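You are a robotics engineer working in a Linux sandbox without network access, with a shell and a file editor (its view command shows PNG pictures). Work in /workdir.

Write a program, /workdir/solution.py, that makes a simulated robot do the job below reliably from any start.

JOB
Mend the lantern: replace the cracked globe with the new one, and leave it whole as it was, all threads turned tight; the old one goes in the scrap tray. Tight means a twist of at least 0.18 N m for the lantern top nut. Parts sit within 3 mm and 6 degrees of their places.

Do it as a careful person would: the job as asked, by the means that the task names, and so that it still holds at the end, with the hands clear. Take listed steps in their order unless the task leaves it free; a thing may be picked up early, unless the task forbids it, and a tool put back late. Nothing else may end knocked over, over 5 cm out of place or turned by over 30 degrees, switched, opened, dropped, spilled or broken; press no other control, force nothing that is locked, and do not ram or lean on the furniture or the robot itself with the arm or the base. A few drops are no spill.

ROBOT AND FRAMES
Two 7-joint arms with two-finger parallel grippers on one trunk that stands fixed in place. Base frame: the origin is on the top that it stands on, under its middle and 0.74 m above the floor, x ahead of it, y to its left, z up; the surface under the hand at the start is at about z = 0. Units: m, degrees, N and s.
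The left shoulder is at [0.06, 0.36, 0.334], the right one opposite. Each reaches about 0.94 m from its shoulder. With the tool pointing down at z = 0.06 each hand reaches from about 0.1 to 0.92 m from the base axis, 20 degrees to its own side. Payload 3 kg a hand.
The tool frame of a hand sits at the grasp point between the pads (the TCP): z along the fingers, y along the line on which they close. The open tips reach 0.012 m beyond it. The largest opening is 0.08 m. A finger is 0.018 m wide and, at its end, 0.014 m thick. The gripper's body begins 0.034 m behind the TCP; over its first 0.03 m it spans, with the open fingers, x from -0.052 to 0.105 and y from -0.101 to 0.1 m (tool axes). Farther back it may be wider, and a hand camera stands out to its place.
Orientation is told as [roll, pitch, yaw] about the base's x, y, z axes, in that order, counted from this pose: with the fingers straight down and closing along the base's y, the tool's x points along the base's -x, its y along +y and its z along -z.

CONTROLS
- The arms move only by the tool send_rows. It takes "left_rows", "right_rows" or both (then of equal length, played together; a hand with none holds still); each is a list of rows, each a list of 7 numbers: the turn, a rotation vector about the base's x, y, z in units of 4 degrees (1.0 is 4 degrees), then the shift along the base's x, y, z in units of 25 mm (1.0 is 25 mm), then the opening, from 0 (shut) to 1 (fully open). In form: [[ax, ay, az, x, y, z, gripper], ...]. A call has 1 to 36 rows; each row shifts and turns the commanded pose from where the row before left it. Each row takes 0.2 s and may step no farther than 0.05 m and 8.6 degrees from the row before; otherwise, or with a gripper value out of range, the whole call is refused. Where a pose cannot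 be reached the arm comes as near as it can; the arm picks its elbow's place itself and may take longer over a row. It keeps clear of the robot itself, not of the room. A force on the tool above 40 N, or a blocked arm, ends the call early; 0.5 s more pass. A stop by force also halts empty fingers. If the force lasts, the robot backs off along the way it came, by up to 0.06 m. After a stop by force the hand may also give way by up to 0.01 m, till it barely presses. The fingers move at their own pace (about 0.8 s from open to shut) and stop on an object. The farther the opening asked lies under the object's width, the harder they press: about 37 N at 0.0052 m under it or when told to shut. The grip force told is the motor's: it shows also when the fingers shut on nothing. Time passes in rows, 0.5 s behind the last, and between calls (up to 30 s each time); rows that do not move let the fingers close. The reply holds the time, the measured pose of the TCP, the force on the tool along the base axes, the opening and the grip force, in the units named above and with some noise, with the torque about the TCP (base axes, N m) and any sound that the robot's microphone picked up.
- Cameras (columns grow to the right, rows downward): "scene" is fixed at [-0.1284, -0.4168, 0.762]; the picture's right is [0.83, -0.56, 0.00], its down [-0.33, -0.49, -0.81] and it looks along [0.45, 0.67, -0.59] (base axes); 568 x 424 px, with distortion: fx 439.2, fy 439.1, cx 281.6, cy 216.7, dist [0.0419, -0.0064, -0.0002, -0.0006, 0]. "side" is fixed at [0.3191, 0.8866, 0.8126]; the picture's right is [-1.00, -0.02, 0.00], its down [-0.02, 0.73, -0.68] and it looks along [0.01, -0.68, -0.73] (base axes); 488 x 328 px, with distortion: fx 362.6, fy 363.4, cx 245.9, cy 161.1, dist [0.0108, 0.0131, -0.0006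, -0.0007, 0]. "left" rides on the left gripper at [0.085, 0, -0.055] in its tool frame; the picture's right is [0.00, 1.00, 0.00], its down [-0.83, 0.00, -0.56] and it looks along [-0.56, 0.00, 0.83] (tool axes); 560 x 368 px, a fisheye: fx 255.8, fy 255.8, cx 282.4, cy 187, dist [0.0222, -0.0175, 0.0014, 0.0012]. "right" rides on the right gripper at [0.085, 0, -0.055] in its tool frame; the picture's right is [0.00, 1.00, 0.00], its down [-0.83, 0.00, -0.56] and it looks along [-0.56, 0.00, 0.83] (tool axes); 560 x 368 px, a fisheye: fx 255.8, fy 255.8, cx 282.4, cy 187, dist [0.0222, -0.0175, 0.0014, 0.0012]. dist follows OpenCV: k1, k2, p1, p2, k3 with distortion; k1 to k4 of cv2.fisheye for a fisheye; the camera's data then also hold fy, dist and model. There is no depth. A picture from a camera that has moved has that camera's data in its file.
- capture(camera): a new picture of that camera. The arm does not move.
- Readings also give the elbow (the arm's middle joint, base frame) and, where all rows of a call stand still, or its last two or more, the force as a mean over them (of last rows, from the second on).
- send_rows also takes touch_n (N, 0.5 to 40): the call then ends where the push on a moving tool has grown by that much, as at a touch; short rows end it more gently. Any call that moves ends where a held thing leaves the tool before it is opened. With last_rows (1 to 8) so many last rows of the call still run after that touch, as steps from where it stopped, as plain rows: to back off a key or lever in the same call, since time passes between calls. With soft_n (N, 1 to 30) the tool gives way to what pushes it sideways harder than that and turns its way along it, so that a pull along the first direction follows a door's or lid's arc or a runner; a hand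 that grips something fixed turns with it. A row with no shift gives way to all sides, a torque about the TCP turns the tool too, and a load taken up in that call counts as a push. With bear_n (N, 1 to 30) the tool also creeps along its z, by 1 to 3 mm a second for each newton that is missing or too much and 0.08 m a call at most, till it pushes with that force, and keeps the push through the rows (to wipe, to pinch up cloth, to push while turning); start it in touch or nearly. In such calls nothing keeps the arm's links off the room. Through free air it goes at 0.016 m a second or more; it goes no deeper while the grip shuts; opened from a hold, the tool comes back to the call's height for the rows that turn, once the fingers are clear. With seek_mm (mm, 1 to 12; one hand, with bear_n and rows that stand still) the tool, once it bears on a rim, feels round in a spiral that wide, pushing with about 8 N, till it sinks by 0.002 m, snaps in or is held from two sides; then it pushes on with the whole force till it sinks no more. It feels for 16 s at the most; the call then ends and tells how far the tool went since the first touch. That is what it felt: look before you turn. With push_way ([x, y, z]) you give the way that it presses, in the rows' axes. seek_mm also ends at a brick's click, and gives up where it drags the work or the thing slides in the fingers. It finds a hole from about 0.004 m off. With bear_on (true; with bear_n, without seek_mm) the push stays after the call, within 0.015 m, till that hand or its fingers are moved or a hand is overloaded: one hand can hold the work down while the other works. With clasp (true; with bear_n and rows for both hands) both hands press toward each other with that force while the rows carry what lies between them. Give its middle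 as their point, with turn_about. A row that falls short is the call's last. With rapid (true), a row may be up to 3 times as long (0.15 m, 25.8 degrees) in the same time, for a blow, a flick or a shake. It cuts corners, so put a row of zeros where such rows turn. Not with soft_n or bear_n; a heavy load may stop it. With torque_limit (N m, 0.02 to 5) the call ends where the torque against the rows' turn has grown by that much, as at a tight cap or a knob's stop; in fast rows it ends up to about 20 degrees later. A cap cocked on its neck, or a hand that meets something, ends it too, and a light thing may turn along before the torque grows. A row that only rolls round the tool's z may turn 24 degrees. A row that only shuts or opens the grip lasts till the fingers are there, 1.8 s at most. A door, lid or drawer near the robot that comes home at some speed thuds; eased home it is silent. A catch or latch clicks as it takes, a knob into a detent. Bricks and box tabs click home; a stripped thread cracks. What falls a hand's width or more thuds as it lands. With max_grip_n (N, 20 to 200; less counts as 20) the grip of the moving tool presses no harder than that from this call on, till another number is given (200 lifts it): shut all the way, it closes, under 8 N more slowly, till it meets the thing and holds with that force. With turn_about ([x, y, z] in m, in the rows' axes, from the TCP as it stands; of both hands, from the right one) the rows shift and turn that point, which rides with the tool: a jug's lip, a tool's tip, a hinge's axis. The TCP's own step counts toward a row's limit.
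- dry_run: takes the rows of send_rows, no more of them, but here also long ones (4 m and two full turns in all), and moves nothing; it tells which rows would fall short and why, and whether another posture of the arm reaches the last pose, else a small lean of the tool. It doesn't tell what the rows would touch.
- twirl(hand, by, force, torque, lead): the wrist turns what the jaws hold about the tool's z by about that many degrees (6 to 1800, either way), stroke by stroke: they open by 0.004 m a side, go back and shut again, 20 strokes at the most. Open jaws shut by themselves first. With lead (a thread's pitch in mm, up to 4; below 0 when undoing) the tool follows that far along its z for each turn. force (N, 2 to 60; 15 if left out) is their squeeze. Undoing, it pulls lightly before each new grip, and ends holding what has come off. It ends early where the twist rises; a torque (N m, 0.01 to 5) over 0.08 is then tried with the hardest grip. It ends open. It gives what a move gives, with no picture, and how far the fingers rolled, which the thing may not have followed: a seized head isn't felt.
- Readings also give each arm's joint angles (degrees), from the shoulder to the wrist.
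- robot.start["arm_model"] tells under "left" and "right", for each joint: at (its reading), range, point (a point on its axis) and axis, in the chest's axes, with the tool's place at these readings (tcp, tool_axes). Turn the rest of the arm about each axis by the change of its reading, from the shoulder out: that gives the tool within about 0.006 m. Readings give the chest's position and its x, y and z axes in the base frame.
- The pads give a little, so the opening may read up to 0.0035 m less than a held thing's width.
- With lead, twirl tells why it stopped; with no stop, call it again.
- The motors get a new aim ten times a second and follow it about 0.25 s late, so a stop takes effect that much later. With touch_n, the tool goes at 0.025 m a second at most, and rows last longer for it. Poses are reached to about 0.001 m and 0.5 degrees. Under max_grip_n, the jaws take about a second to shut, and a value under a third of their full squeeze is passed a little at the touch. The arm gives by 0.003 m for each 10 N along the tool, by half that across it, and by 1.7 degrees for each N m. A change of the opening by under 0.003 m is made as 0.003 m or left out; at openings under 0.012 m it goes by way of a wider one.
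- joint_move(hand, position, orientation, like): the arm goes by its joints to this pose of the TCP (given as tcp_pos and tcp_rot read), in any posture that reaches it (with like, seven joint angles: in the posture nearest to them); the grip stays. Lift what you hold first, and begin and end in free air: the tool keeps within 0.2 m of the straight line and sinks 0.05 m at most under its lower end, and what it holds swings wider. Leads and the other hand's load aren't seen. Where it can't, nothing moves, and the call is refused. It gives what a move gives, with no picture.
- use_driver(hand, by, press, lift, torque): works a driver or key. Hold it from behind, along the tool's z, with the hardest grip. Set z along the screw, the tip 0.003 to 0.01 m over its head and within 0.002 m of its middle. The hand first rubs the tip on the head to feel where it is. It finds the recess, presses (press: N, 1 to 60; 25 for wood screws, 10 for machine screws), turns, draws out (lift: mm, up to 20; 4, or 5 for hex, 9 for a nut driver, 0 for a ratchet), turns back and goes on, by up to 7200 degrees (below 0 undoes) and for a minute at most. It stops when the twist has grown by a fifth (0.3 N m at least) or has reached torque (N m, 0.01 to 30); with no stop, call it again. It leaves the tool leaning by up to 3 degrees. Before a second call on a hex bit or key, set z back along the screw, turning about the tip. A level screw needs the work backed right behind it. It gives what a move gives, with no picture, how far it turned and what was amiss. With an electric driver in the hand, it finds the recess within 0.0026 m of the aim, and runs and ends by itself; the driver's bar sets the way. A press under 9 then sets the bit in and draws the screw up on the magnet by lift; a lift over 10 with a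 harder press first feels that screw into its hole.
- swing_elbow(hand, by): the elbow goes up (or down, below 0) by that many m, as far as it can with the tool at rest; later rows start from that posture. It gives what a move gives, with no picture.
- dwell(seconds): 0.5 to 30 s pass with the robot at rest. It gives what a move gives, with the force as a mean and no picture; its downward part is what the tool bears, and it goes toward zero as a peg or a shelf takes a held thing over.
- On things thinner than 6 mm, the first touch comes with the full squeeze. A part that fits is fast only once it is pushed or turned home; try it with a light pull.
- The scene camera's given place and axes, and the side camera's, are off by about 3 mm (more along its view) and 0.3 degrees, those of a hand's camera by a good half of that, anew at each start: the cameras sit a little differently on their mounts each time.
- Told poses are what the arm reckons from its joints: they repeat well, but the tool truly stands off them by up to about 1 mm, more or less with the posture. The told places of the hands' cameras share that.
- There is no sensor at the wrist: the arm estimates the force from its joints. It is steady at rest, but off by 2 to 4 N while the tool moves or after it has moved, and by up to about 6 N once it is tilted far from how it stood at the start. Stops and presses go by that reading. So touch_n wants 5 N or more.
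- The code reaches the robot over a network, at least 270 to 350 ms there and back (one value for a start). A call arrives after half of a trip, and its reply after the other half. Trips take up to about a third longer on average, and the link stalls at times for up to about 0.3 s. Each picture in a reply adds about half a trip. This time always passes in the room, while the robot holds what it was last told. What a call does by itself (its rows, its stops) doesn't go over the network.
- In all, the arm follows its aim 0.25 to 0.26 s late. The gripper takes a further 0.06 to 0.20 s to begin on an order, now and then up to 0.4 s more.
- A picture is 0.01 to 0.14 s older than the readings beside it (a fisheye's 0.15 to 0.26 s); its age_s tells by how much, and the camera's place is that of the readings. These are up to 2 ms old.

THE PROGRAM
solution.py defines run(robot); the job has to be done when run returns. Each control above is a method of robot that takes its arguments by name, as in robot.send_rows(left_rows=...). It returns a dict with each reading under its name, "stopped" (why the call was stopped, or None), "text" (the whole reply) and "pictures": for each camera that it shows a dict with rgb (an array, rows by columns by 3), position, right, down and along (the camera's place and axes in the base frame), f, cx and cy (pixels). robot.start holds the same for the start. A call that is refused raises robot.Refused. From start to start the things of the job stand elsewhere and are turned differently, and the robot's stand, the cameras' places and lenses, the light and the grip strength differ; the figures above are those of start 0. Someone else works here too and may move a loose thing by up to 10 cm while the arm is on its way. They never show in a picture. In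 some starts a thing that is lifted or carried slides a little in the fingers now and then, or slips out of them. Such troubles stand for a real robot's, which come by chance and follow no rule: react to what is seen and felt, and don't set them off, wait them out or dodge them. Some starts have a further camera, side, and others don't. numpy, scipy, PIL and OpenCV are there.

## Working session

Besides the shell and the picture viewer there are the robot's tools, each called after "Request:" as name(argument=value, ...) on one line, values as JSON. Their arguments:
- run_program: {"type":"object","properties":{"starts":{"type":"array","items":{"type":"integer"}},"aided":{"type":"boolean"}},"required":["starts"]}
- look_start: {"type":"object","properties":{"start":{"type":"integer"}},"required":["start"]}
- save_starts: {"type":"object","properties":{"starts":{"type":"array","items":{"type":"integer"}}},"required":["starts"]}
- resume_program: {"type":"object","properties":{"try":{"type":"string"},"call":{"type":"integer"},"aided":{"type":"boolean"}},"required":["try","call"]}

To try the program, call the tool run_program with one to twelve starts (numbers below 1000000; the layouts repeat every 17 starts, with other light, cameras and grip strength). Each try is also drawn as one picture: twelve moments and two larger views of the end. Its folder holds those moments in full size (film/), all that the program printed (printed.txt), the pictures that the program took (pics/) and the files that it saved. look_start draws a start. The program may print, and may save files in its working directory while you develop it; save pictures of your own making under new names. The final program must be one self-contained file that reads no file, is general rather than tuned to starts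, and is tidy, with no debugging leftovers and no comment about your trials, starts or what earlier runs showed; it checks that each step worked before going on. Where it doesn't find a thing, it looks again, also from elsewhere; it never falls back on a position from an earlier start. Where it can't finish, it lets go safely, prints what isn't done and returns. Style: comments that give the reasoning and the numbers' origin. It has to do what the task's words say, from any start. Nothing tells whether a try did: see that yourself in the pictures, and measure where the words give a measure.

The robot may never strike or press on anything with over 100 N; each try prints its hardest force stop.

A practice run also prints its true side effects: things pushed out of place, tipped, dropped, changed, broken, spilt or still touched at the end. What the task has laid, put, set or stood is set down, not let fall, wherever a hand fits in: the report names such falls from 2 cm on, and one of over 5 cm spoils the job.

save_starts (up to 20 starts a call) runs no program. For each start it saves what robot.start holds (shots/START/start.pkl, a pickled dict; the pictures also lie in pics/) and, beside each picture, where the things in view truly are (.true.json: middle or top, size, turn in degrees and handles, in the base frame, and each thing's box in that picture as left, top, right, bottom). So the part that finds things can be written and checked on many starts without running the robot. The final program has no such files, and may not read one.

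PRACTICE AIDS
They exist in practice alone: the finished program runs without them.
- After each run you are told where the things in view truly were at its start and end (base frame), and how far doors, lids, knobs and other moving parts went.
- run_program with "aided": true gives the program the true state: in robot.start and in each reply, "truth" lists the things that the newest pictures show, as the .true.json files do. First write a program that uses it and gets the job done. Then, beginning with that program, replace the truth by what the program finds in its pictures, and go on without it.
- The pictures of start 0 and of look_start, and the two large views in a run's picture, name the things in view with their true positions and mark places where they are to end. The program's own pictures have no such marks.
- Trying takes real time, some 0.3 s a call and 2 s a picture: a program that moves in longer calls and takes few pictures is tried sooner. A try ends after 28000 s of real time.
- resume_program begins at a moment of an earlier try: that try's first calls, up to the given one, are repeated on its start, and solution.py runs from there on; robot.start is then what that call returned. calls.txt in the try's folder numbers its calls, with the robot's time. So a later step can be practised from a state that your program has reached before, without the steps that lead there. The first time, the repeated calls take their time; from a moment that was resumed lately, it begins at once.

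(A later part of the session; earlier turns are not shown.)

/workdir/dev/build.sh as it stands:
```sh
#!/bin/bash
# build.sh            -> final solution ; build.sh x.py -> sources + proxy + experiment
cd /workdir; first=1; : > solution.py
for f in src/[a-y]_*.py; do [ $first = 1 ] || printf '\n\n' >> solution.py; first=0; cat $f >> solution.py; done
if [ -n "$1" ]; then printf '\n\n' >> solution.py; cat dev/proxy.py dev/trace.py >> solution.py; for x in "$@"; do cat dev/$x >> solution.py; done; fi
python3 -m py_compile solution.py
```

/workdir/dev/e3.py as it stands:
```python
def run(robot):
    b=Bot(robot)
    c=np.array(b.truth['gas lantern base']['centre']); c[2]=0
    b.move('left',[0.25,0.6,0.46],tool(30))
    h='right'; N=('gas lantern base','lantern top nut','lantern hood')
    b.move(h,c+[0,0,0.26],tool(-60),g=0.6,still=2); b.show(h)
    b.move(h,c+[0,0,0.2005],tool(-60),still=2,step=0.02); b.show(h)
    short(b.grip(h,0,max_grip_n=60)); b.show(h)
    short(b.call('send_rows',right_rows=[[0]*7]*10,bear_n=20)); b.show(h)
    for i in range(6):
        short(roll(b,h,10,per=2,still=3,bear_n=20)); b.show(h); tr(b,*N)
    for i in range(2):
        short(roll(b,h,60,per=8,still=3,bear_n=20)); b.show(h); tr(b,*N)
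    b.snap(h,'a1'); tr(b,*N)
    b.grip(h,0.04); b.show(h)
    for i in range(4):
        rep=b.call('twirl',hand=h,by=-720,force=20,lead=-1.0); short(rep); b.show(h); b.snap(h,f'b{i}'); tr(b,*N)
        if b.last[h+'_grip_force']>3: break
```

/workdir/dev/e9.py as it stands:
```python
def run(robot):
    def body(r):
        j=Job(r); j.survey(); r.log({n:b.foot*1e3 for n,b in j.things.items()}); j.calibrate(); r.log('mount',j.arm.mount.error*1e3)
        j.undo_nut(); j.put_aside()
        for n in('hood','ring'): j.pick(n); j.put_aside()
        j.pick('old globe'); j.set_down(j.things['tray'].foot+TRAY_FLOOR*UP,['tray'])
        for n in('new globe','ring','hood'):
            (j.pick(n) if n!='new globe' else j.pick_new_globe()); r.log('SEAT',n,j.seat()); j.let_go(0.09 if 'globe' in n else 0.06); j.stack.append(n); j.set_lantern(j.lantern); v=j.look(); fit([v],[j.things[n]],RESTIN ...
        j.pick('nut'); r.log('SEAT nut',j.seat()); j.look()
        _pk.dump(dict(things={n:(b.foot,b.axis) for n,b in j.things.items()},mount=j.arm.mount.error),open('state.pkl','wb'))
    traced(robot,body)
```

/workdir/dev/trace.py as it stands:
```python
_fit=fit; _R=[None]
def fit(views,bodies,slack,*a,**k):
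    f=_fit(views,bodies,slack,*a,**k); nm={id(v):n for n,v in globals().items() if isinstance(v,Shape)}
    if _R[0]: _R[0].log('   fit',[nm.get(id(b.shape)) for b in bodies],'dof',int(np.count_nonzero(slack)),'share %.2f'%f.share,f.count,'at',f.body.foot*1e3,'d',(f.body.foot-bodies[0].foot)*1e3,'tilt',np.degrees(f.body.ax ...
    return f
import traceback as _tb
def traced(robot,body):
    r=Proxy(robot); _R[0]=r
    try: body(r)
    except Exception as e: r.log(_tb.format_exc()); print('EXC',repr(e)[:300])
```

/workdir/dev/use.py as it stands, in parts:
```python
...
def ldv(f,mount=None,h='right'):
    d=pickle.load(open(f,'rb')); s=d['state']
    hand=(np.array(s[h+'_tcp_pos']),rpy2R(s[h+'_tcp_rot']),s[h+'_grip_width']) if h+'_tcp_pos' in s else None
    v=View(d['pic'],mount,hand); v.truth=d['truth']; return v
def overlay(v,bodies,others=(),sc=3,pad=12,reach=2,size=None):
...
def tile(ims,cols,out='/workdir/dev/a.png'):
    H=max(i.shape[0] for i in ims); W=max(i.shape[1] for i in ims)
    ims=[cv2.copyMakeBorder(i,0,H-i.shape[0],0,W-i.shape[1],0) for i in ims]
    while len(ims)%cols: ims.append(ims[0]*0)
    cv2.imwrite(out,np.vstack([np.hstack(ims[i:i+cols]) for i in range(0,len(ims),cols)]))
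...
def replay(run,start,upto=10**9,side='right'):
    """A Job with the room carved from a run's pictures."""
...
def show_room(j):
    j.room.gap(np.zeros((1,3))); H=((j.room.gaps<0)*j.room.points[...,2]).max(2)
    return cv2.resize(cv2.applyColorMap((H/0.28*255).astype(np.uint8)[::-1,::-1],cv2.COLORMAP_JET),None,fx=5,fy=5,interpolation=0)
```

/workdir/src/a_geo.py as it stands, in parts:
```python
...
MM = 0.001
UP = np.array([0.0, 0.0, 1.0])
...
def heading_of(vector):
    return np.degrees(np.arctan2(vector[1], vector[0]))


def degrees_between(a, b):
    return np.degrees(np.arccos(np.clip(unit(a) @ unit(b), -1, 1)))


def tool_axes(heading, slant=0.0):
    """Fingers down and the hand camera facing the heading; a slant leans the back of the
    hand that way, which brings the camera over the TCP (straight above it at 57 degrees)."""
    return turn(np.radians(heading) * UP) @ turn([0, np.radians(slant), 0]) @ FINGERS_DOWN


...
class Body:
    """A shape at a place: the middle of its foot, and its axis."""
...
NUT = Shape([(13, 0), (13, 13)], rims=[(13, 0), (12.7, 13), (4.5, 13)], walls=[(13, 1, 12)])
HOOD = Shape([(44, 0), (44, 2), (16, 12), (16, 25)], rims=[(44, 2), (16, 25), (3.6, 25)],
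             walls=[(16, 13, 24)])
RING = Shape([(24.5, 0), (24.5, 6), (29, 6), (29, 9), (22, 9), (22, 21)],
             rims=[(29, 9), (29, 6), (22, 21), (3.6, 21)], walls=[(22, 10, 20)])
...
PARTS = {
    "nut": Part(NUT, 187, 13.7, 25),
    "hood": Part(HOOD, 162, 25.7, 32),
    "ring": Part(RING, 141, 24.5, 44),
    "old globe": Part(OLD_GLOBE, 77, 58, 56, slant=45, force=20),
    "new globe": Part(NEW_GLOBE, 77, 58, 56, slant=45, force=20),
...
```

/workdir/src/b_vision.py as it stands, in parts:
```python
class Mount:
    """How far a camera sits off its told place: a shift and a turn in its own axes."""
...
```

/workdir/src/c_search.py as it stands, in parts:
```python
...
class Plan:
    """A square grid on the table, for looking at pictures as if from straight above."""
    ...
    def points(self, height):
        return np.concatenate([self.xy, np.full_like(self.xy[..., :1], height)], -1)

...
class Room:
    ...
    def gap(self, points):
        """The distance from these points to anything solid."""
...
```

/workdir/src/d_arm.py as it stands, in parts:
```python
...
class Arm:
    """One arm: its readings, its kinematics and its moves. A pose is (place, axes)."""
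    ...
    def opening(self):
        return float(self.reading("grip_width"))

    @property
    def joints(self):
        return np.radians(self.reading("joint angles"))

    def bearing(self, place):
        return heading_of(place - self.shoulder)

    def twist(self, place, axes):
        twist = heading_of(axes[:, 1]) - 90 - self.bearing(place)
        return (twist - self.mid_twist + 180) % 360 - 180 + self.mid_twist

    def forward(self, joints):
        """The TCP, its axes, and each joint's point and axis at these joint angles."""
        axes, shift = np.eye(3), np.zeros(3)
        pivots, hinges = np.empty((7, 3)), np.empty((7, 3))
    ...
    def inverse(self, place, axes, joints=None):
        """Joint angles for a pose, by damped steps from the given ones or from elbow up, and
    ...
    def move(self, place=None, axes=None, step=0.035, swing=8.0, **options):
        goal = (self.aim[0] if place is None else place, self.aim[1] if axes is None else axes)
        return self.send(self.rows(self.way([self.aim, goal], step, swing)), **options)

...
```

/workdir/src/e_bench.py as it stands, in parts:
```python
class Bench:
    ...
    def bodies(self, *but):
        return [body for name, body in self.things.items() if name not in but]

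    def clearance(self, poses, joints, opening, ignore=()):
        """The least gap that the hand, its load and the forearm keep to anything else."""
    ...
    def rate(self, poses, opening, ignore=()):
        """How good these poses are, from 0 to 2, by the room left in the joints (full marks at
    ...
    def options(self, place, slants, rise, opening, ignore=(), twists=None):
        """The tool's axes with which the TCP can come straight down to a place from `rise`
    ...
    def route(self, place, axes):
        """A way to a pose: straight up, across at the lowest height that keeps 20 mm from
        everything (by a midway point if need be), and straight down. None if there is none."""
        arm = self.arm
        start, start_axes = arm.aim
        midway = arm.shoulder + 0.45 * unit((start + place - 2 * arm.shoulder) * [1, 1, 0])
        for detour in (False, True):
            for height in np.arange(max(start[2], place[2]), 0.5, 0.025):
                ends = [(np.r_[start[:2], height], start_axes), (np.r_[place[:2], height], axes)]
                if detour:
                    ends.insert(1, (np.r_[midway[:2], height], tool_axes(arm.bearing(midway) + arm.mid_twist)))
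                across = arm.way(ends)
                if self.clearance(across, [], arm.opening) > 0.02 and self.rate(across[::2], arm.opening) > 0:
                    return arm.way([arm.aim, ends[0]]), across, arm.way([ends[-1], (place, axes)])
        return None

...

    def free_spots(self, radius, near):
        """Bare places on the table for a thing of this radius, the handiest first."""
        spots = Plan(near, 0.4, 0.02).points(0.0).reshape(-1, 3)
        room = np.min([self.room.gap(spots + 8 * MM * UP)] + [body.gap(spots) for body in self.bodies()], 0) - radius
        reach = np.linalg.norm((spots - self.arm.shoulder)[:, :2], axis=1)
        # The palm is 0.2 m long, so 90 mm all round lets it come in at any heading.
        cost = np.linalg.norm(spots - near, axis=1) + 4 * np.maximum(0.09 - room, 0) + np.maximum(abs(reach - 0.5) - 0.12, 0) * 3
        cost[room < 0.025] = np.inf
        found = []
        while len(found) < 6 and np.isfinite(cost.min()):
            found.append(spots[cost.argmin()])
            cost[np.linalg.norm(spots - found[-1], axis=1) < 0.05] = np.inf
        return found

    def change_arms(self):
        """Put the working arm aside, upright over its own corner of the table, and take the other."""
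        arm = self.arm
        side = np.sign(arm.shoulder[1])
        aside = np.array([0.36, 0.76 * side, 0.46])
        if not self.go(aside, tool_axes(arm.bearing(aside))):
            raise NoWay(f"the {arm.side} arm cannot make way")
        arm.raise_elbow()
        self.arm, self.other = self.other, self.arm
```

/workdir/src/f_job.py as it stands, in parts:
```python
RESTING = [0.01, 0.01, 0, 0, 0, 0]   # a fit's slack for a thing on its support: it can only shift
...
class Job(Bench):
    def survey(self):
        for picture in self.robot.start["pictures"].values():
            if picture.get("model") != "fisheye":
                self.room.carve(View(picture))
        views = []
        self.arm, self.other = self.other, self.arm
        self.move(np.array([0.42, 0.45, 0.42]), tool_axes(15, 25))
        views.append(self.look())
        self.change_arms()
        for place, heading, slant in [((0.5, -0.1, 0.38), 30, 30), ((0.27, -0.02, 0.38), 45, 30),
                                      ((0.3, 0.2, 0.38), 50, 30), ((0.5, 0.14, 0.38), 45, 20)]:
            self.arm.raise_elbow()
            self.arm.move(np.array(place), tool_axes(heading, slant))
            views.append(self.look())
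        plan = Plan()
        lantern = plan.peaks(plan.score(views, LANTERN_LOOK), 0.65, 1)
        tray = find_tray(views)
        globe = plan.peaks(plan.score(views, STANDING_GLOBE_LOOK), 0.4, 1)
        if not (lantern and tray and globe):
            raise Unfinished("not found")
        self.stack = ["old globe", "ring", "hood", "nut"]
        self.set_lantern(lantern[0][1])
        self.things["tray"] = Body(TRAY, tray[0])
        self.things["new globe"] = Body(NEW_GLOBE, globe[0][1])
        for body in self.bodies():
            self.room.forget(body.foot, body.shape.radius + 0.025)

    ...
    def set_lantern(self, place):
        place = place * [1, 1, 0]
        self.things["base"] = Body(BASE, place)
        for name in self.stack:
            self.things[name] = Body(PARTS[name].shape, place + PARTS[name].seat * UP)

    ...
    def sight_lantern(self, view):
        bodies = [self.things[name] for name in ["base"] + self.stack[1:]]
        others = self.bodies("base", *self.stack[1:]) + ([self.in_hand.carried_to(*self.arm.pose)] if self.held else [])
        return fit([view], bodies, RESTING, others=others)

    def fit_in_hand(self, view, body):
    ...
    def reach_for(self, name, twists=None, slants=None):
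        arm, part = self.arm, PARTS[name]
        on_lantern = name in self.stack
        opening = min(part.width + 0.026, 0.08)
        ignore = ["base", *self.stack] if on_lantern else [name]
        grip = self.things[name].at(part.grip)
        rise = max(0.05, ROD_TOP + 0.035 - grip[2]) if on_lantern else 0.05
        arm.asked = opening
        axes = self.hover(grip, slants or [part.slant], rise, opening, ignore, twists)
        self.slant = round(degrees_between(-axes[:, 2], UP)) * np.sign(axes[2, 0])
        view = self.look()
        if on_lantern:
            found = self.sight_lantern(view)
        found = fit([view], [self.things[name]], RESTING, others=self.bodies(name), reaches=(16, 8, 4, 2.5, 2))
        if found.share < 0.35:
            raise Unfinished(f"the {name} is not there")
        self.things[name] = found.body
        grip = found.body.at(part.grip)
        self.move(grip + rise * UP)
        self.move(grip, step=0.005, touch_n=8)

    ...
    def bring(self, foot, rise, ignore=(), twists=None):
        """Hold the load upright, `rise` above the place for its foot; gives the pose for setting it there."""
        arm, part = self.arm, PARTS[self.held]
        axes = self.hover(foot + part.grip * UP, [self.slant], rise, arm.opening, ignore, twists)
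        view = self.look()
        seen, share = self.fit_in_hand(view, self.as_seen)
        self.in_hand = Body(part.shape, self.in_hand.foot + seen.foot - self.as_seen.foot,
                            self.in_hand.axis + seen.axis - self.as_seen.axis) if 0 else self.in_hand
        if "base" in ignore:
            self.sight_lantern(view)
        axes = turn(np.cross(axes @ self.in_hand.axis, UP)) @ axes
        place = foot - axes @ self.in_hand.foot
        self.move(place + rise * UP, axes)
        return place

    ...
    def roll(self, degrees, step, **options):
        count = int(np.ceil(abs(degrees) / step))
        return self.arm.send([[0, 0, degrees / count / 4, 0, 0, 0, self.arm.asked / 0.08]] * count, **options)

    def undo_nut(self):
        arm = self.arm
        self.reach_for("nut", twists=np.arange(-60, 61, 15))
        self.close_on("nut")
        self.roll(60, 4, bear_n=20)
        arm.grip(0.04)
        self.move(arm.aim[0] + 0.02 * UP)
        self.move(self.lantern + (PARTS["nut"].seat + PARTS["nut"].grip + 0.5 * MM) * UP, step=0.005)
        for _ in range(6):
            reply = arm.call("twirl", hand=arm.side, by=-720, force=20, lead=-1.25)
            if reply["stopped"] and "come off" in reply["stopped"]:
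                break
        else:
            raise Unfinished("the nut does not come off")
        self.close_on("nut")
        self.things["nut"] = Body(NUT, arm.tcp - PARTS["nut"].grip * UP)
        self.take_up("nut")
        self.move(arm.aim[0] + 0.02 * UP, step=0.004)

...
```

View /workdir/runs/011_start7/film.png

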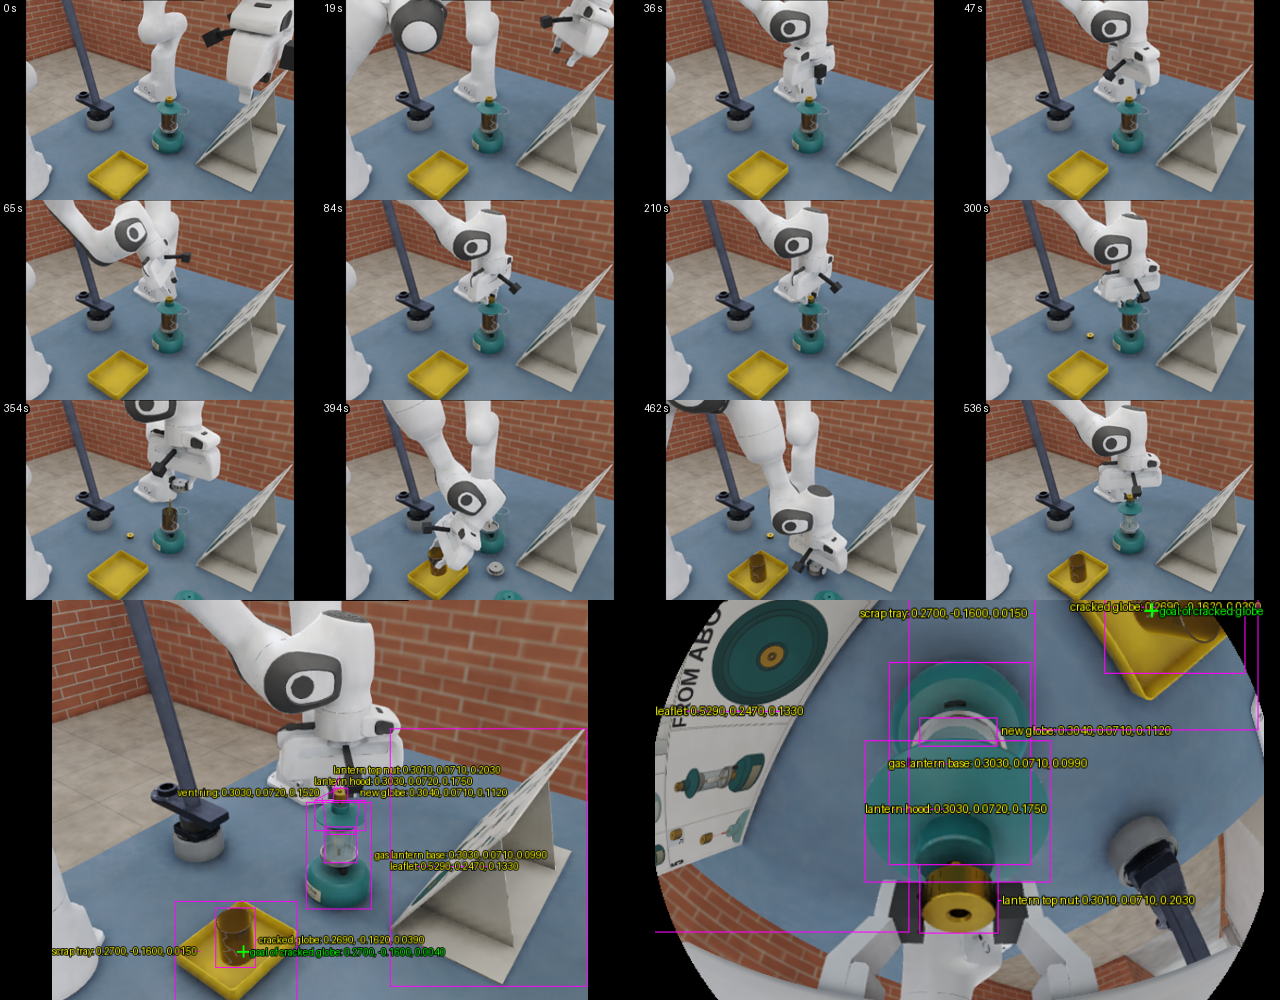

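```bash
cd /workdir; grep -v ' dry ' runs/011_start2/log.txt | grep -v capture| tail -22 | cut -c1-200; grep -B1 -A0 "fit" runs/011_start7/log.txt | grep -A1 capture | grep -v '^--' | cut -c1-44 | paste - - | column -t
cat > dev/t4.py <<'E'
from use import *
m=Mount(); m.error=np.array([1.86,-0.06,3.29,-0.32,-2.14,3.1])*1e-3
import sys
ims=[]
for n,sh,c in [(70,NUT,(300.5,70.8,187)),(255,NUT,(161.2,11.6,0)),(259,NUT,(161,11.8,0)),(232,HOOD,(500.5,-107.5,0)),(236,HOOD,(500.7,-106.7,0)),(213,RING,(401.4,-27.9,0))]:
    f=f'../runs/011_start7/v{n:04d}.pkl'
    if not os.path.exists(f): print('no',n); continue
    v=ldv(f,m); b=fit([v],[Body(sh,np.array(c)*1e-3)],RESTING).body; ims.append(overlay(v,[b],size=500))
tile(ims,3)
E
cd dev; python3 t4.py
```

```text
121 t343.7 send_rows r 5  [0.3055, 0.2766, 0.2324] [-0.1, 0.1, -156.2] F [-0.1, 0.4, -1.3] Mz 0.19 w 0.0698 0.1 q [64, 29, 6, 93, -3, 58, -133] 
123 t346.1 send_rows r 6  [0.2061, 0.1181, 0.2317] [-0.2, 0.2, -152.0] F [1.0, 1.4, -1.1] Mz 0.19 w 0.0698 0.0 q [63, 0, 10, 135, 0, 45, -135] 
125 t347.4 send_rows r 1  [0.2065, 0.1186, 0.2315] [-0.1, -0.1, -152.1] F [1.1, 1.2, -1.0] Mz 0.18 w 0.0698 0.0 q [63, 0, 10, 135, 0, 45, -135] 
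   fit ['BASE', 'RING'] dof 2 share 0.68 311 at [207.16 119.91   0.  ] d [0.96 1.2  0.  ] tilt [0. 0.] sd [0.07 0.06 0.  ]
   fit ['RING'] dof 2 share 0.80 197 at [207.14 119.89 141.  ] d [0.94 1.18 0.  ] tilt [0. 0.] sd [0.07 0.06 0.  ]
127 t349.1 send_rows r 1  [0.2064, 0.12, 0.2312] [0.0, -0.1, -152.1] F [0.6, 0.2, -0.8] Mz 0.07 w 0.0698 0.0 q [63, 0, 10, 135, 0, 45, -135] 
128 t352.7 send_rows r 14 {'touch_n': 8} [0.2073, 0.1202, 0.1665] [-0.1, -0.1, -152.1] F [1.5, 0.7, 0.6] Mz 0.13 w 0.0698 0.1 q [62, 8, 11, 137, -2, 36, -133] 
129 t354.6 send_rows r 1 {'max_grip_n': 200} [0.2073, 0.1192, 0.1666] [-0.1, -0.1, -152.1] F [2.7, -2.1, 1.1] Mz 0.13 w 0.043 41.4 q [62, 8, 11, 137, -2, 36, -134] 
   fit ['RING'] dof 2 share 0.71 186 at [206.86 119.91 141.  ] d [-0.27  0.02  0.  ] tilt [0. 0.] sd [0.05 0.05 0.  ]
   fit ['RING'] dof 6 share 0.92 186 at [207.39 120.02 141.87] d [0.53 0.11 0.87] tilt [0.08 0.51] sd [0.14 0.06 0.12]
131 t358.5 send_rows r 12  [0.2064, 0.12, 0.2341] [-0.1, -0.1, -152.1] F [-0.7, 0.6, -2.8] Mz 0.09 w 0.043 40.9 q [61, 0, 12, 134, 0, 46, -135] 
Traceback (most recent call last):
  File "solution.py", line 1059, in traced
    try: body(r)
         ~~~~^^^
  File "solution.py", line 1065, in body
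    for n in('hood','ring'): j.pick(n); j.put_aside()
                                        ~~~~~~~~~~~^^
  File "solution.py", line 983, in put_aside
    raise NoWay("no room on the table")
<run_path>.NoWay: no room on the table
bash: column: command not found
```

View /workdir/dev/a.png

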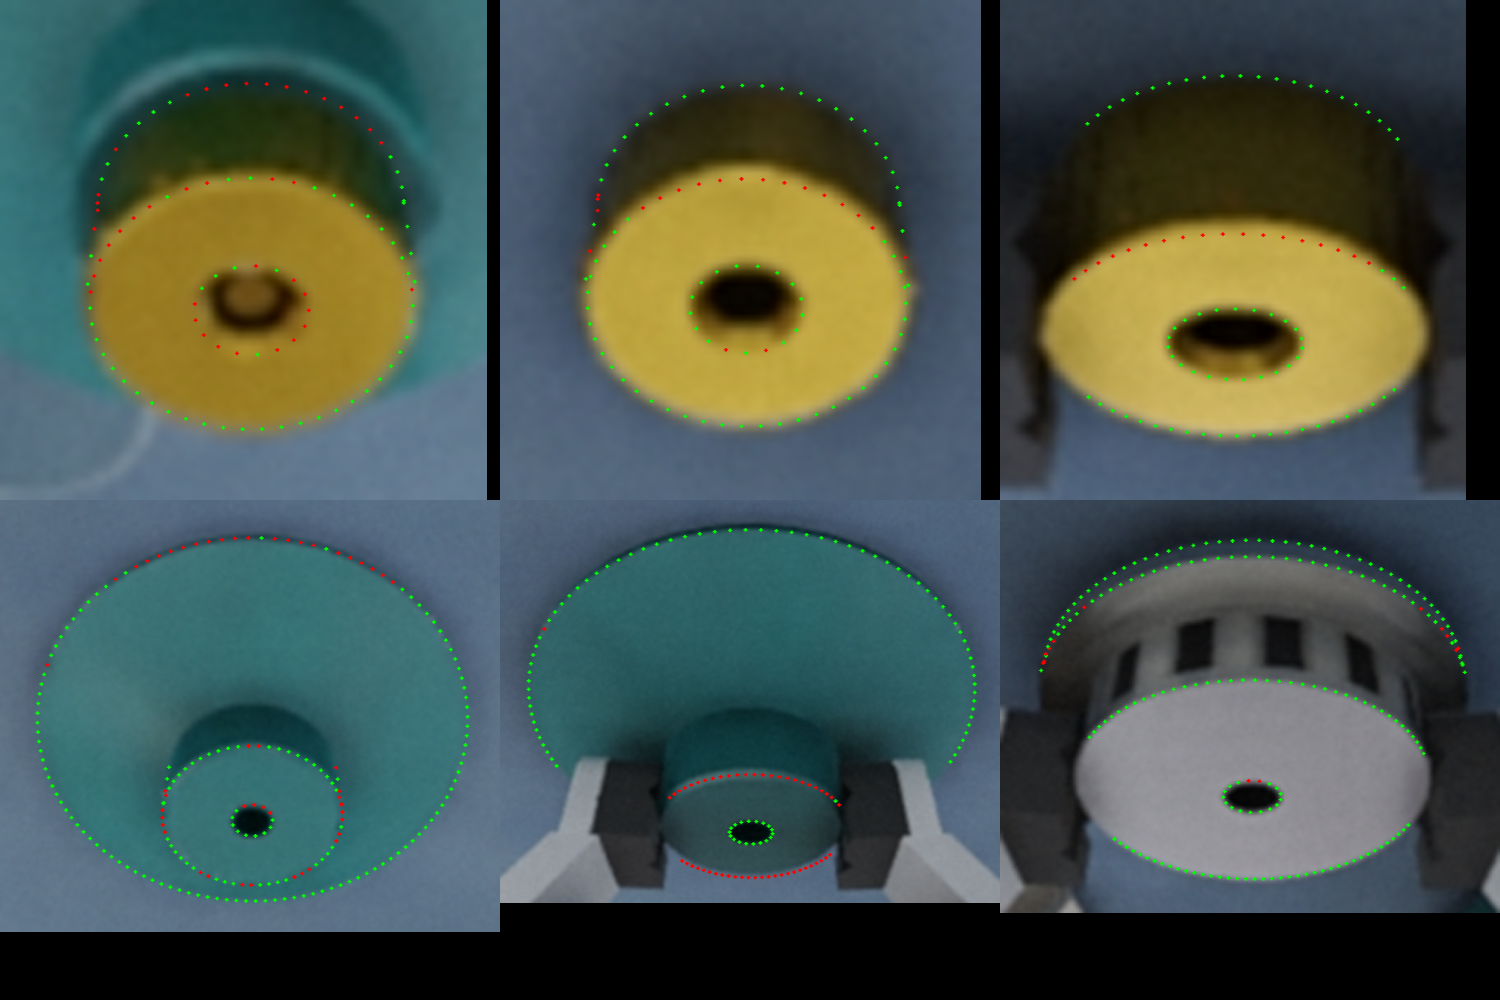

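```bash
cd /workdir/dev; cat > t3.py <<'E'
from use import *
j=replay('011_start2',2); tile([show_room(j)],1)
j.stack=['old globe']; j.set_lantern(j.lantern); j.things['hood']=Body(HOOD,[.306,.278,0]); j.things['nut']=Body(NUT,[.146,-.002,0])
j.held='ring'; j.in_hand=Body(RING,[0,0,.0245],[0,0,-1]); j.other.readings.update()
a=j.arm; a.aim=(a.aim[0]+.067*UP,a.aim[1]); print(a.aim[0],a.opening,j.other.tcp)
for s in j.free_spots(.029,j.lantern):
    o=j.options(s+.0245*UP,[0],.03,a.opening); print(s,len(o))
    if o:
        P=[(a.aim[0]+h*UP,a.aim[1]) for h in(0,.1)]; print([j.clearance([p],[],.043) for p in P],[j.rate([p],.043) for p in P],j.route(s+.055*UP,o[0][1]) is not None)
E
python3 t3.py
```

```text
[0.21 0.12 0.23] 0.043 [0.36 0.76 0.46]
[0.05 0.16 0.  ] 0
[0.11 0.2  0.  ] 0
[0.17 0.24 0.  ] 0
[0.09 0.1  0.  ] 0
[-0.01  0.18  0.  ] 0
[0.01 0.12 0.  ] 0
```

View /workdir/dev/a.png

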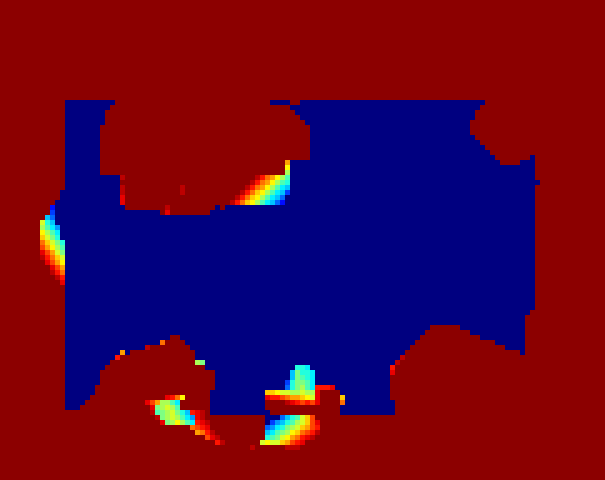

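```bash
cd /workdir; python3 - <<'E'
s=open('src/e_bench.py').read()
a=s.index('    def free_spots'); b=s.index('    def change_arms')
s=s[:a]+'''    def free_spots(self, radius, near):
        """Bare places on the table for a thing of this radius, the handiest first."""
        spots = Plan(near, 0.5, 0.02).points(0.0).reshape(-1, 3)
        low, high = (np.min([self.room.gap(spots + height * UP)] + [b.gap(spots + height * UP) for b in self.bodies()], 0)
                     for height in (8 * MM, 0.12))
        reach = np.linalg.norm((spots - self.arm.shoulder)[:, :2], axis=1)
        # The open fingers want some 60 mm beside the thing, the palm and camera 160 mm round it.
        cramped = np.maximum(0.06 + radius - low, 0) + np.maximum(0.16 - high, 0) + np.maximum(abs(reach - 0.52) - 0.1, 0)
        cost = np.where(low > radius + 0.025, np.linalg.norm(spots - near, axis=1) + 4 * cramped, np.inf)
        for _ in range(20):
            if np.isfinite(cost.min()):
                spot = spots[cost.argmin()]
                cost[np.linalg.norm(spots - spot, axis=1) < 0.05] = np.inf
                yield spot

'''+s[b:]
s=s.replace('''                if self.clearance(across, [], arm.opening) > 0.02 and self.rate(across[::2], arm.opening) > 0:
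''','''                joints = [arm.inverse(*pose)[0] for pose in across[::3]]
                if self.clearance(across, joints, arm.opening) > 0.02:
''')
open('src/e_bench.py','w').write(s)

s=open('src/d_arm.py').read()
s=s.replace('''    def twist(self, place, axes):
        twist = heading_of(axes[:, 1]) - 90 - self.bearing(place)
        return (twist - self.mid_twist + 180) % 360 - 180 + self.mid_twist
''','''    def twist(self, place, axes):
        """A pose's twist; of its two values near the last joint's ends, the hand's own if it is there."""
        twist = heading_of(axes[:, 1]) - 90 - self.bearing(place)
        here = degrees_between(axes[:, 1], self.axes[:, 1]) < 3
        near = self.mid_twist + here * 0.5 * (-self.sense * np.degrees(self.joints[6]) - self.mid_twist)
        return (twist - near + 180) % 360 - 180 + near
''')
open('src/d_arm.py','w').write(s)

s=open('src/f_job.py').read()
s=s.replace('''        return fit([view], bodies, RESTING, others=others)
''','''        found = fit([view], bodies, RESTING, others=others, reaches=(12, 6, 3, 2))
        if found.share > 0.45:
            self.set_lantern(found.body.foot)
''')
s=s.replace('''        if on_lantern:
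            found = self.sight_lantern(view)
''','''        if on_lantern:
            self.sight_lantern(view)
''')
s=s.replace('''        if "base" in ignore:
            self.sight_lantern(view)
''','''        if "base" in ignore:
            self.sight_lantern(view)
            foot = self.lantern + part.seat * UP
''')
s=s.replace('''        self.move(self.lantern + (PARTS["nut"].seat + PARTS["nut"].grip + 0.5 * MM) * UP, step=0.005)
        for _ in range(6):
''','''        for turns in range(0, 12, 2):
            self.move(self.lantern + (0.2005 + 0.9 * MM * min(turns, 7)) * UP, axes, step=0.005)
''').replace('lead=-1.25','lead=-1.0')
s=s.replace('''        self.roll(60, 4, bear_n=20)
''','''        axes = arm.aim[1]
        self.roll(60, 4, bear_n=20)
''')
s=s.replace('''        self.move(arm.aim[0] + 0.02 * UP)
        for turns''','''        self.move(arm.aim[0] + 0.02 * UP)
        axes = tool_axes(heading_of(-axes[:, 0]))
        for turns''')
open('src/f_job.py','w').write(s)
s=open('dev/e9.py').read()
s=s.replace("fit([v],[j.things[n]],RESTING,others=j.bodies(n))","j.sight_lantern(v); fit([v],[j.things[n]],RESTING,others=j.bodies(n))")
open('dev/e9.py','w').write(s)
s=open('dev/trace.py').read()
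s=s.replace("    return f\n","""    if _R[0]: _F.append(dict(views=[getattr(v,'n',None) for v in views],shapes=[nm.get(id(b.shape)) for b in f.bodies],poses=[(b.foot,b.axis) for b in f.bodies],slack=list(slack),share=f.share,mount=views[0].mount.error.copy(),others=[(nm.get(id(b.shape)),b.foot,b.axis) for b in k.get('others',())]))
    return f
_F=[]
_look=Arm.look
def _lk(s):
    v=_look(s); v.n=_R[0].n; return v
Arm.look=_lk
""",1)
s=s.replace("print('EXC',repr(e)[:300])","print('EXC',repr(e)[:300])\n    _pk.dump(_F,open('fits.pkl','wb'))")
open('dev/trace.py','w').write(s)
E
dev/build.sh e9.py
```

```text
(no output)
```

Request:
run_program(starts=[0,1,2,3,4,6,8,9,10,11,13,14], aided=true)

```text
start 0: the program ran to its end; ended at 585 s after 297 calls; force stops 0; side effects: lamp nut is still touched; picture: runs/012_start0/film.png
truly, at the start (base frame, m): gas lantern base middle [0.329, 0.187, 0.099], turned -11.0 degrees; new globe middle [0.209, 0.178, 0.035], turned -62.0 degrees; lantern hood middle [0.329, 0.187, 0.174], turned -11.0 degrees; lantern top nut middle [0.329, 0.187, 0.193], turned -11.0 degrees; cracked globe middle [0.329, 0.187, 0.112], turned -11.0 degrees; scrap tray top [0.27, -0.06, 0.004], turned -90.0 degrees; leaflet middle [0.567, 0.426, 0.133], turned -78.0 degrees
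truly, at the end (base frame, m): gas lantern base middle [0.328, 0.187, 0.099], turned -11.0 degrees; new globe middle [0.329, 0.186, 0.112], turned -59.0 degrees; lantern hood middle [0.328, 0.186, 0.175], turned -9.0 degrees; lantern top nut middle [0.328, 0.187, 0.2], turned -23.0 degrees; cracked globe middle [0.269, -0.061, 0.039], turned -80.0 degrees; scrap tray top [0.27, -0.06, 0.004], turned -90.0 degrees; scrap tray middle [0.27, -0.06, 0.015], turned -90.0 degrees; leaflet middle [0.567, 0.426, 0.133], turned -78.0 degrees

start 1: the program ran to its end; ended at 537 s after 189 calls; force stops 0; side effects: none; picture: runs/012_start1/film.png
truly, at the start (base frame, m): gas lantern base middle [0.278, 0.079, 0.099], turned -42.0 degrees; new globe middle [0.123, 0.197, 0.035], turned -84.0 degrees; lantern hood middle [0.278, 0.079, 0.174], turned -42.0 degrees; lantern top nut middle [0.278, 0.079, 0.193], turned -42.0 degrees; cracked globe middle [0.278, 0.079, 0.112], turned -42.0 degrees; scrap tray top [0.27, -0.16, 0.004], turned -90.0 degrees; leaflet middle [0.607, 0.33, 0.133], turned -87.0 degrees
truly, at the end (base frame, m): gas lantern base middle [0.278, 0.081, 0.099], turned 39.0 degrees; new globe middle [0.123, 0.197, 0.035], turned -84.0 degrees; vent ring middle [0.258, 0.242, 0.011], turned 46.0 degrees; lantern hood middle [0.518, -0.139, 0.013], turned -1.0 degrees; lantern top nut middle [0.458, -0.02, 0.007], turned -154.0 degrees; cracked globe middle [0.269, -0.157, 0.039], turned -70.0 degrees; scrap tray top [0.27, -0.16, 0.004], turned -90.0 degrees
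EXC NoWay('no clear way to [0.12 0.2  0.06]')

start 2: the program ran to its end; ended at 596 s after 265 calls; force stops 0; side effects: lamp nut is still touched; picture: runs/012_start2/film.png
truly, at the start (base frame, m): gas lantern base middle [0.207, 0.118, 0.099], turned -153.0 degrees; new globe middle [0.336, 0.104, 0.035], turned -125.0 degrees; lantern hood middle [0.207, 0.118, 0.174], turned -153.0 degrees; lantern top nut middle [0.207, 0.118, 0.193], turned -153.0 degrees; cracked globe middle [0.207, 0.118, 0.112], turned -153.0 degrees; scrap tray top [0.336, -0.091, 0.004], turned -63.0 degrees; leaflet middle [0.596, 0.244, 0.133], turned -94.0 degrees
truly, at the end (base frame, m): gas lantern base middle [0.207, 0.12, 0.099], turned -35.0 degrees; new globe middle [0.207, 0.119, 0.112], turned -141.0 degrees; lantern hood middle [0.207, 0.121, 0.175], turned -35.0 degrees; lantern top nut middle [0.207, 0.12, 0.199], turned 129.0 degrees; cracked globe middle [0.337, -0.089, 0.039], turned -34.0 degrees; scrap tray top [0.336, -0.091, 0.004], turned -63.0 degrees; scrap tray middle [0.336, -0.091, 0.015], turned -63.0 degrees; leaflet middle [0.596, 0.244, 0.133], turned -94.0 degrees

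start 3: the program ran to its end; ended at 267 s after 85 calls; force stops 0; side effects: none; picture: runs/012_start3/film.png
truly, at the start (base frame, m): gas lantern base middle [0.378, 0.156, 0.099], turned -60.0 degrees; new globe middle [0.213, 0.275, 0.035], turned -71.0 degrees; lantern hood middle [0.378, 0.156, 0.174], turned -60.0 degrees; lantern top nut middle [0.378, 0.156, 0.193], turned -60.0 degrees; cracked globe middle [0.378, 0.156, 0.112], turned -60.0 degrees; scrap tray top [0.27, -0.06, 0.004], turned -90.0 degrees; leaflet middle [0.595, 0.45, 0.133], turned -95.0 degrees
truly, at the end (base frame, m): gas lantern base middle [0.378, 0.157, 0.099], turned -58.0 degrees; new globe middle [0.213, 0.275, 0.035], turned -71.0 degrees; lantern hood middle [0.378, 0.157, 0.175], turned -57.0 degrees; lantern top nut middle [0.378, 0.157, 0.199], turned -29.0 degrees; cracked globe middle [0.378, 0.157, 0.112], turned -57.0 degrees; scrap tray top [0.27, -0.06, 0.004], turned -90.0 degrees; scrap tray middle [0.27, -0.06, 0.015], turned -90.0 degrees; leaflet middle [0.595, 0.45, 0.133], turned -95.0 degrees
EXC Unfinished('the hand was stopped: stopped in row 5 (right hand): the held thing left the tool; the commanded pose is now the measured one')

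start 4: the program ran to its end; ended at 607 s after 232 calls; force stops 0; side effects: lamp glass is still touched; picture: runs/012_start4/film.png
truly, at the start (base frame, m): gas lantern base middle [0.275, 0.11, 0.099], turned -62.0 degrees; new globe middle [0.218, 0.18, 0.035], turned -88.0 degrees; vent ring middle [0.275, 0.11, 0.152], turned -62.0 degrees; lantern hood middle [0.275, 0.11, 0.174], turned -62.0 degrees; lantern top nut middle [0.275, 0.11, 0.193], turned -62.0 degrees; cracked globe middle [0.275, 0.11, 0.112], turned -62.0 degrees; scrap tray top [0.27, -0.16, 0.004], turned -90.0 degrees; leaflet middle [0.562, 0.245, 0.133], turned -77.0 degrees
truly, at the end (base frame, m): gas lantern base middle [0.278, 0.114, 0.099], turned -41.0 degrees; new globe middle [0.216, 0.235, 0.064], turned -162.0 degrees; vent ring middle [0.477, -0.264, 0.011], turned -97.0 degrees; lantern hood middle [0.498, -0.125, 0.013], turned -79.0 degrees; lantern top nut middle [0.396, -0.009, 0.007], turned 29.0 degrees; cracked globe middle [0.274, -0.161, 0.039], turned -3.0 degrees; scrap tray top [0.27, -0.16, 0.004], turned -90.0 degrees; leaflet middle [0.562, 0.245, 0.133], turned -77.0 degrees; scrap tray middle [0.27, -0.16, 0.015], turned -90.0 degrees
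EXC NoWay('no clear way to [0.28 0.12 0.14]')

start 6: the program ran to its end; ended at 564 s after 267 calls; force stops 0; side effects: lamp nut is still touched; picture: runs/012_start6/film.png
truly, at the start (base frame, m): gas lantern base middle [0.197, 0.097, 0.099], turned -111.0 degrees; new globe middle [0.283, 0.17, 0.035], turned -72.0 degrees; lantern hood middle [0.197, 0.097, 0.174], turned -111.0 degrees; lantern top nut middle [0.197, 0.097, 0.193], turned -111.0 degrees; cracked globe middle [0.197, 0.097, 0.112], turned -111.0 degrees; scrap tray top [0.32, -0.11, 0.004], turned -90.0 degrees; leaflet middle [0.61, 0.366, 0.133], turned -100.0 degrees; scrap tray middle [0.32, -0.11, 0.015], turned -90.0 degrees
truly, at the end (base frame, m): gas lantern base middle [0.197, 0.097, 0.099], turned -110.0 degrees; new globe middle [0.196, 0.097, 0.112], turned -80.0 degrees; lantern hood middle [0.196, 0.097, 0.175], turned -114.0 degrees; lantern top nut middle [0.196, 0.096, 0.202], turned 81.0 degrees; cracked globe middle [0.32, -0.104, 0.039], turned -139.0 degrees; scrap tray top [0.32, -0.11, 0.004], turned -90.0 degrees; scrap tray middle [0.32, -0.11, 0.015], turned -90.0 degrees

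start 8: the program ran to its end; ended at 609 s after 234 calls; force stops 0; side effects: none; picture: runs/012_start8/film.png
truly, at the start (base frame, m): gas lantern base middle [0.269, 0.07, 0.099], turned -158.0 degrees; new globe middle [0.436, 0.154, 0.035], turned -110.0 degrees; lantern hood middle [0.269, 0.07, 0.174], turned -158.0 degrees; lantern top nut middle [0.269, 0.07, 0.193], turned -158.0 degrees; cracked globe middle [0.269, 0.07, 0.112], turned -158.0 degrees; scrap tray top [0.32, -0.21, 0.004], turned -90.0 degrees; leaflet middle [0.63, 0.301, 0.133], turned -101.0 degrees; scrap tray middle [0.32, -0.21, 0.015], turned -90.0 degrees; potted parsley middle [0.68, -0.527, 0.121], turned -69.0 degrees
truly, at the end (base frame, m): gas lantern base middle [0.268, 0.062, 0.099], turned -43.0 degrees; new globe middle [0.269, 0.062, 0.112], turned -145.0 degrees; vent ring middle [0.336, -0.204, 0.015], turned 159.0 degrees; lantern hood middle [0.184, 0.164, 0.013], turned -92.0 degrees; lantern top nut middle [0.451, -0.03, 0.007], turned 148.0 degrees; cracked globe middle [0.297, -0.253, 0.039], turned -96.0 degrees; scrap tray top [0.324, -0.21, 0.004], turned -93.0 degrees; leaflet middle [0.63, 0.301, 0.133], turned -101.0 degrees; scrap tray middle [0.324, -0.21, 0.015], turned -93.0 degrees
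EXC Unfinished('the hood is not there')

start 9: the program ran to its end; ended at 594 s after 294 calls; force stops 0; side effects: lamp nut is still touched; picture: runs/012_start9/film.png
truly, at the start (base frame, m): gas lantern base middle [0.273, 0.08, 0.099], turned -138.0 degrees; new globe middle [0.383, 0.065, 0.035], turned -108.0 degrees; vent ring middle [0.273, 0.08, 0.152], turned -138.0 degrees; lantern hood middle [0.273, 0.08, 0.174], turned -138.0 degrees; lantern top nut middle [0.273, 0.08, 0.193], turned -138.0 degrees; cracked globe middle [0.273, 0.08, 0.112], turned -138.0 degrees; scrap tray top [0.255, -0.147, 0.004], turned 62.0 degrees; leaflet middle [0.62, 0.203, 0.133], turned -104.0 degrees
truly, at the end (base frame, m): gas lantern base middle [0.275, 0.077, 0.099], turned 154.0 degrees; new globe middle [0.275, 0.077, 0.112], turned -36.0 degrees; vent ring middle [0.275, 0.077, 0.152], turned 48.0 degrees; lantern hood middle [0.275, 0.077, 0.175], turned 107.0 degrees; lantern top nut middle [0.275, 0.077, 0.199], turned 159.0 degrees; cracked globe middle [0.257, -0.147, 0.039], turned 121.0 degrees; scrap tray top [0.255, -0.147, 0.004], turned 62.0 degrees; scrap tray middle [0.255, -0.147, 0.015], turned 62.0 degrees; leaflet middle [0.62, 0.203, 0.133], turned -104.0 degrees

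start 10: the program ran to its end; ended at 552 s after 259 calls; force stops 0; side effects: none; picture: runs/012_start10/film.png
truly, at the start (base frame, m): gas lantern base middle [0.309, 0.141, 0.099], turned -71.0 degrees; new globe middle [0.245, 0.342, 0.035], turned -81.0 degrees; vent ring middle [0.309, 0.141, 0.152], turned -71.0 degrees; lantern hood middle [0.309, 0.141, 0.174], turned -71.0 degrees; lantern top nut middle [0.309, 0.141, 0.193], turned -71.0 degrees; cracked globe middle [0.309, 0.141, 0.112], turned -71.0 degrees; scrap tray top [0.27, -0.06, 0.004], turned -90.0 degrees; leaflet middle [0.611, 0.326, 0.133], turned -90.0 degrees; potted parsley middle [0.63, -0.377, 0.121], turned -69.0 degrees
truly, at the end (base frame, m): gas lantern base middle [0.31, 0.145, 0.099], turned -52.0 degrees; new globe middle [0.31, 0.145, 0.112], turned -55.0 degrees; vent ring middle [0.31, 0.145, 0.152], turned -88.0 degrees; lantern hood middle [0.145, 0.121, 0.013], turned -40.0 degrees; lantern top nut middle [0.51, -0.037, 0.007], turned 60.0 degrees; cracked globe middle [0.271, -0.062, 0.039], turned -122.0 degrees; scrap tray top [0.27, -0.06, 0.004], turned -90.0 degrees; scrap tray middle [0.27, -0.06, 0.015], turned -90.0 degrees
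EXC Unfinished('the hand was stopped: stopped in row 6 (right hand): the held thing left the tool; the commanded pose is now the measured one')

start 11: the program ran to its end; ended at 301 s after 109 calls; force stops 0; side effects: none; picture: runs/012_start11/film.png
truly, at the start (base frame, m): gas lantern base middle [0.376, 0.183, 0.099], turned -49.0 degrees; new globe middle [0.415, 0.283, 0.035], turned -75.0 degrees; lantern hood middle [0.376, 0.183, 0.174], turned -49.0 degrees; lantern top nut middle [0.376, 0.183, 0.193], turned -49.0 degrees; cracked globe middle [0.376, 0.183, 0.112], turned -49.0 degrees; scrap tray top [0.32, -0.06, 0.004], turned -90.0 degrees; leaflet middle [0.623, 0.268, 0.133], turned -85.0 degrees
truly, at the end (base frame, m): gas lantern base middle [0.377, 0.183, 0.099], turned -46.0 degrees; new globe middle [0.415, 0.283, 0.035], turned -75.0 degrees; lantern hood middle [0.377, 0.182, 0.175], turned -46.0 degrees; lantern top nut middle [0.218, 0.184, 0.007], turned -157.0 degrees; cracked globe middle [0.377, 0.182, 0.112], turned -46.0 degrees; scrap tray top [0.32, -0.06, 0.004], turned -90.0 degrees; scrap tray middle [0.32, -0.06, 0.015], turned -90.0 degrees; leaflet middle [0.623, 0.268, 0.133], turned -85.0 degrees
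EXC NoWay('no clear way to [0.38 0.18 0.19]')

start 13: the program ran to its end; ended at 525 s after 200 calls; force stops 0; side effects: none; picture: runs/012_start13/film.png
truly, at the start (base frame, m): gas lantern base middle [0.202, 0.092, 0.099], turned -93.0 degrees; new globe middle [0.295, 0.15, 0.035], turned -65.0 degrees; lantern hood middle [0.202, 0.092, 0.174], turned -93.0 degrees; lantern top nut middle [0.202, 0.092, 0.193], turned -93.0 degrees; cracked globe middle [0.202, 0.092, 0.112], turned -93.0 degrees; scrap tray top [0.352, -0.135, 0.004], turned 110.0 degrees; leaflet middle [0.561, 0.239, 0.133], turned -70.0 degrees
truly, at the end (base frame, m): gas lantern base middle [0.202, 0.094, 0.099], turned -155.0 degrees; new globe middle [0.203, 0.094, 0.112], turned -73.0 degrees; vent ring middle [0.389, 0.0, 0.011], turned -172.0 degrees; lantern hood middle [0.584, -0.147, 0.013], turned 156.0 degrees; lantern top nut middle [0.383, 0.051, 0.007], turned 126.0 degrees; cracked globe middle [0.355, -0.132, 0.039], turned 171.0 degrees; scrap tray top [0.352, -0.135, 0.004], turned 110.0 degrees; scrap tray middle [0.352, -0.135, 0.015], turned 110.0 degrees; leaflet middle [0.561, 0.239, 0.133], turned -70.0 degrees
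EXC Unfinished('the ring is not there')

start 14: the program ran to its end; ended at 568 s after 273 calls; force stops 0; side effects: lamp nut is still touched; picture: runs/012_start14/film.png
truly, at the start (base frame, m): gas lantern base middle [0.236, 0.13, 0.099], turned -114.0 degrees; new globe middle [0.267, 0.216, 0.035], turned -122.0 degrees; vent ring middle [0.236, 0.13, 0.152], turned -114.0 degrees; lantern hood middle [0.236, 0.13, 0.174], turned -114.0 degrees; lantern top nut middle [0.236, 0.13, 0.193], turned -114.0 degrees; cracked globe middle [0.236, 0.13, 0.112], turned -114.0 degrees; scrap tray top [0.22, -0.21, 0.004], turned -90.0 degrees; leaflet middle [0.516, 0.277, 0.133], turned -98.0 degrees
truly, at the end (base frame, m): gas lantern base middle [0.241, 0.132, 0.099], turned -102.0 degrees; new globe middle [0.241, 0.133, 0.112], turned 127.0 degrees; vent ring middle [0.241, 0.133, 0.152], turned -178.0 degrees; lantern hood middle [0.241, 0.133, 0.175], turned -102.0 degrees; lantern top nut middle [0.241, 0.133, 0.203], turned -158.0 degrees; cracked globe middle [0.225, -0.21, 0.039], turned -40.0 degrees; scrap tray top [0.22, -0.21, 0.004], turned -90.0 degrees; leaflet middle [0.516, 0.277, 0.133], turned -98.0 degrees; scrap tray middle [0.22, -0.21, 0.015], turned -90.0 degrees
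```

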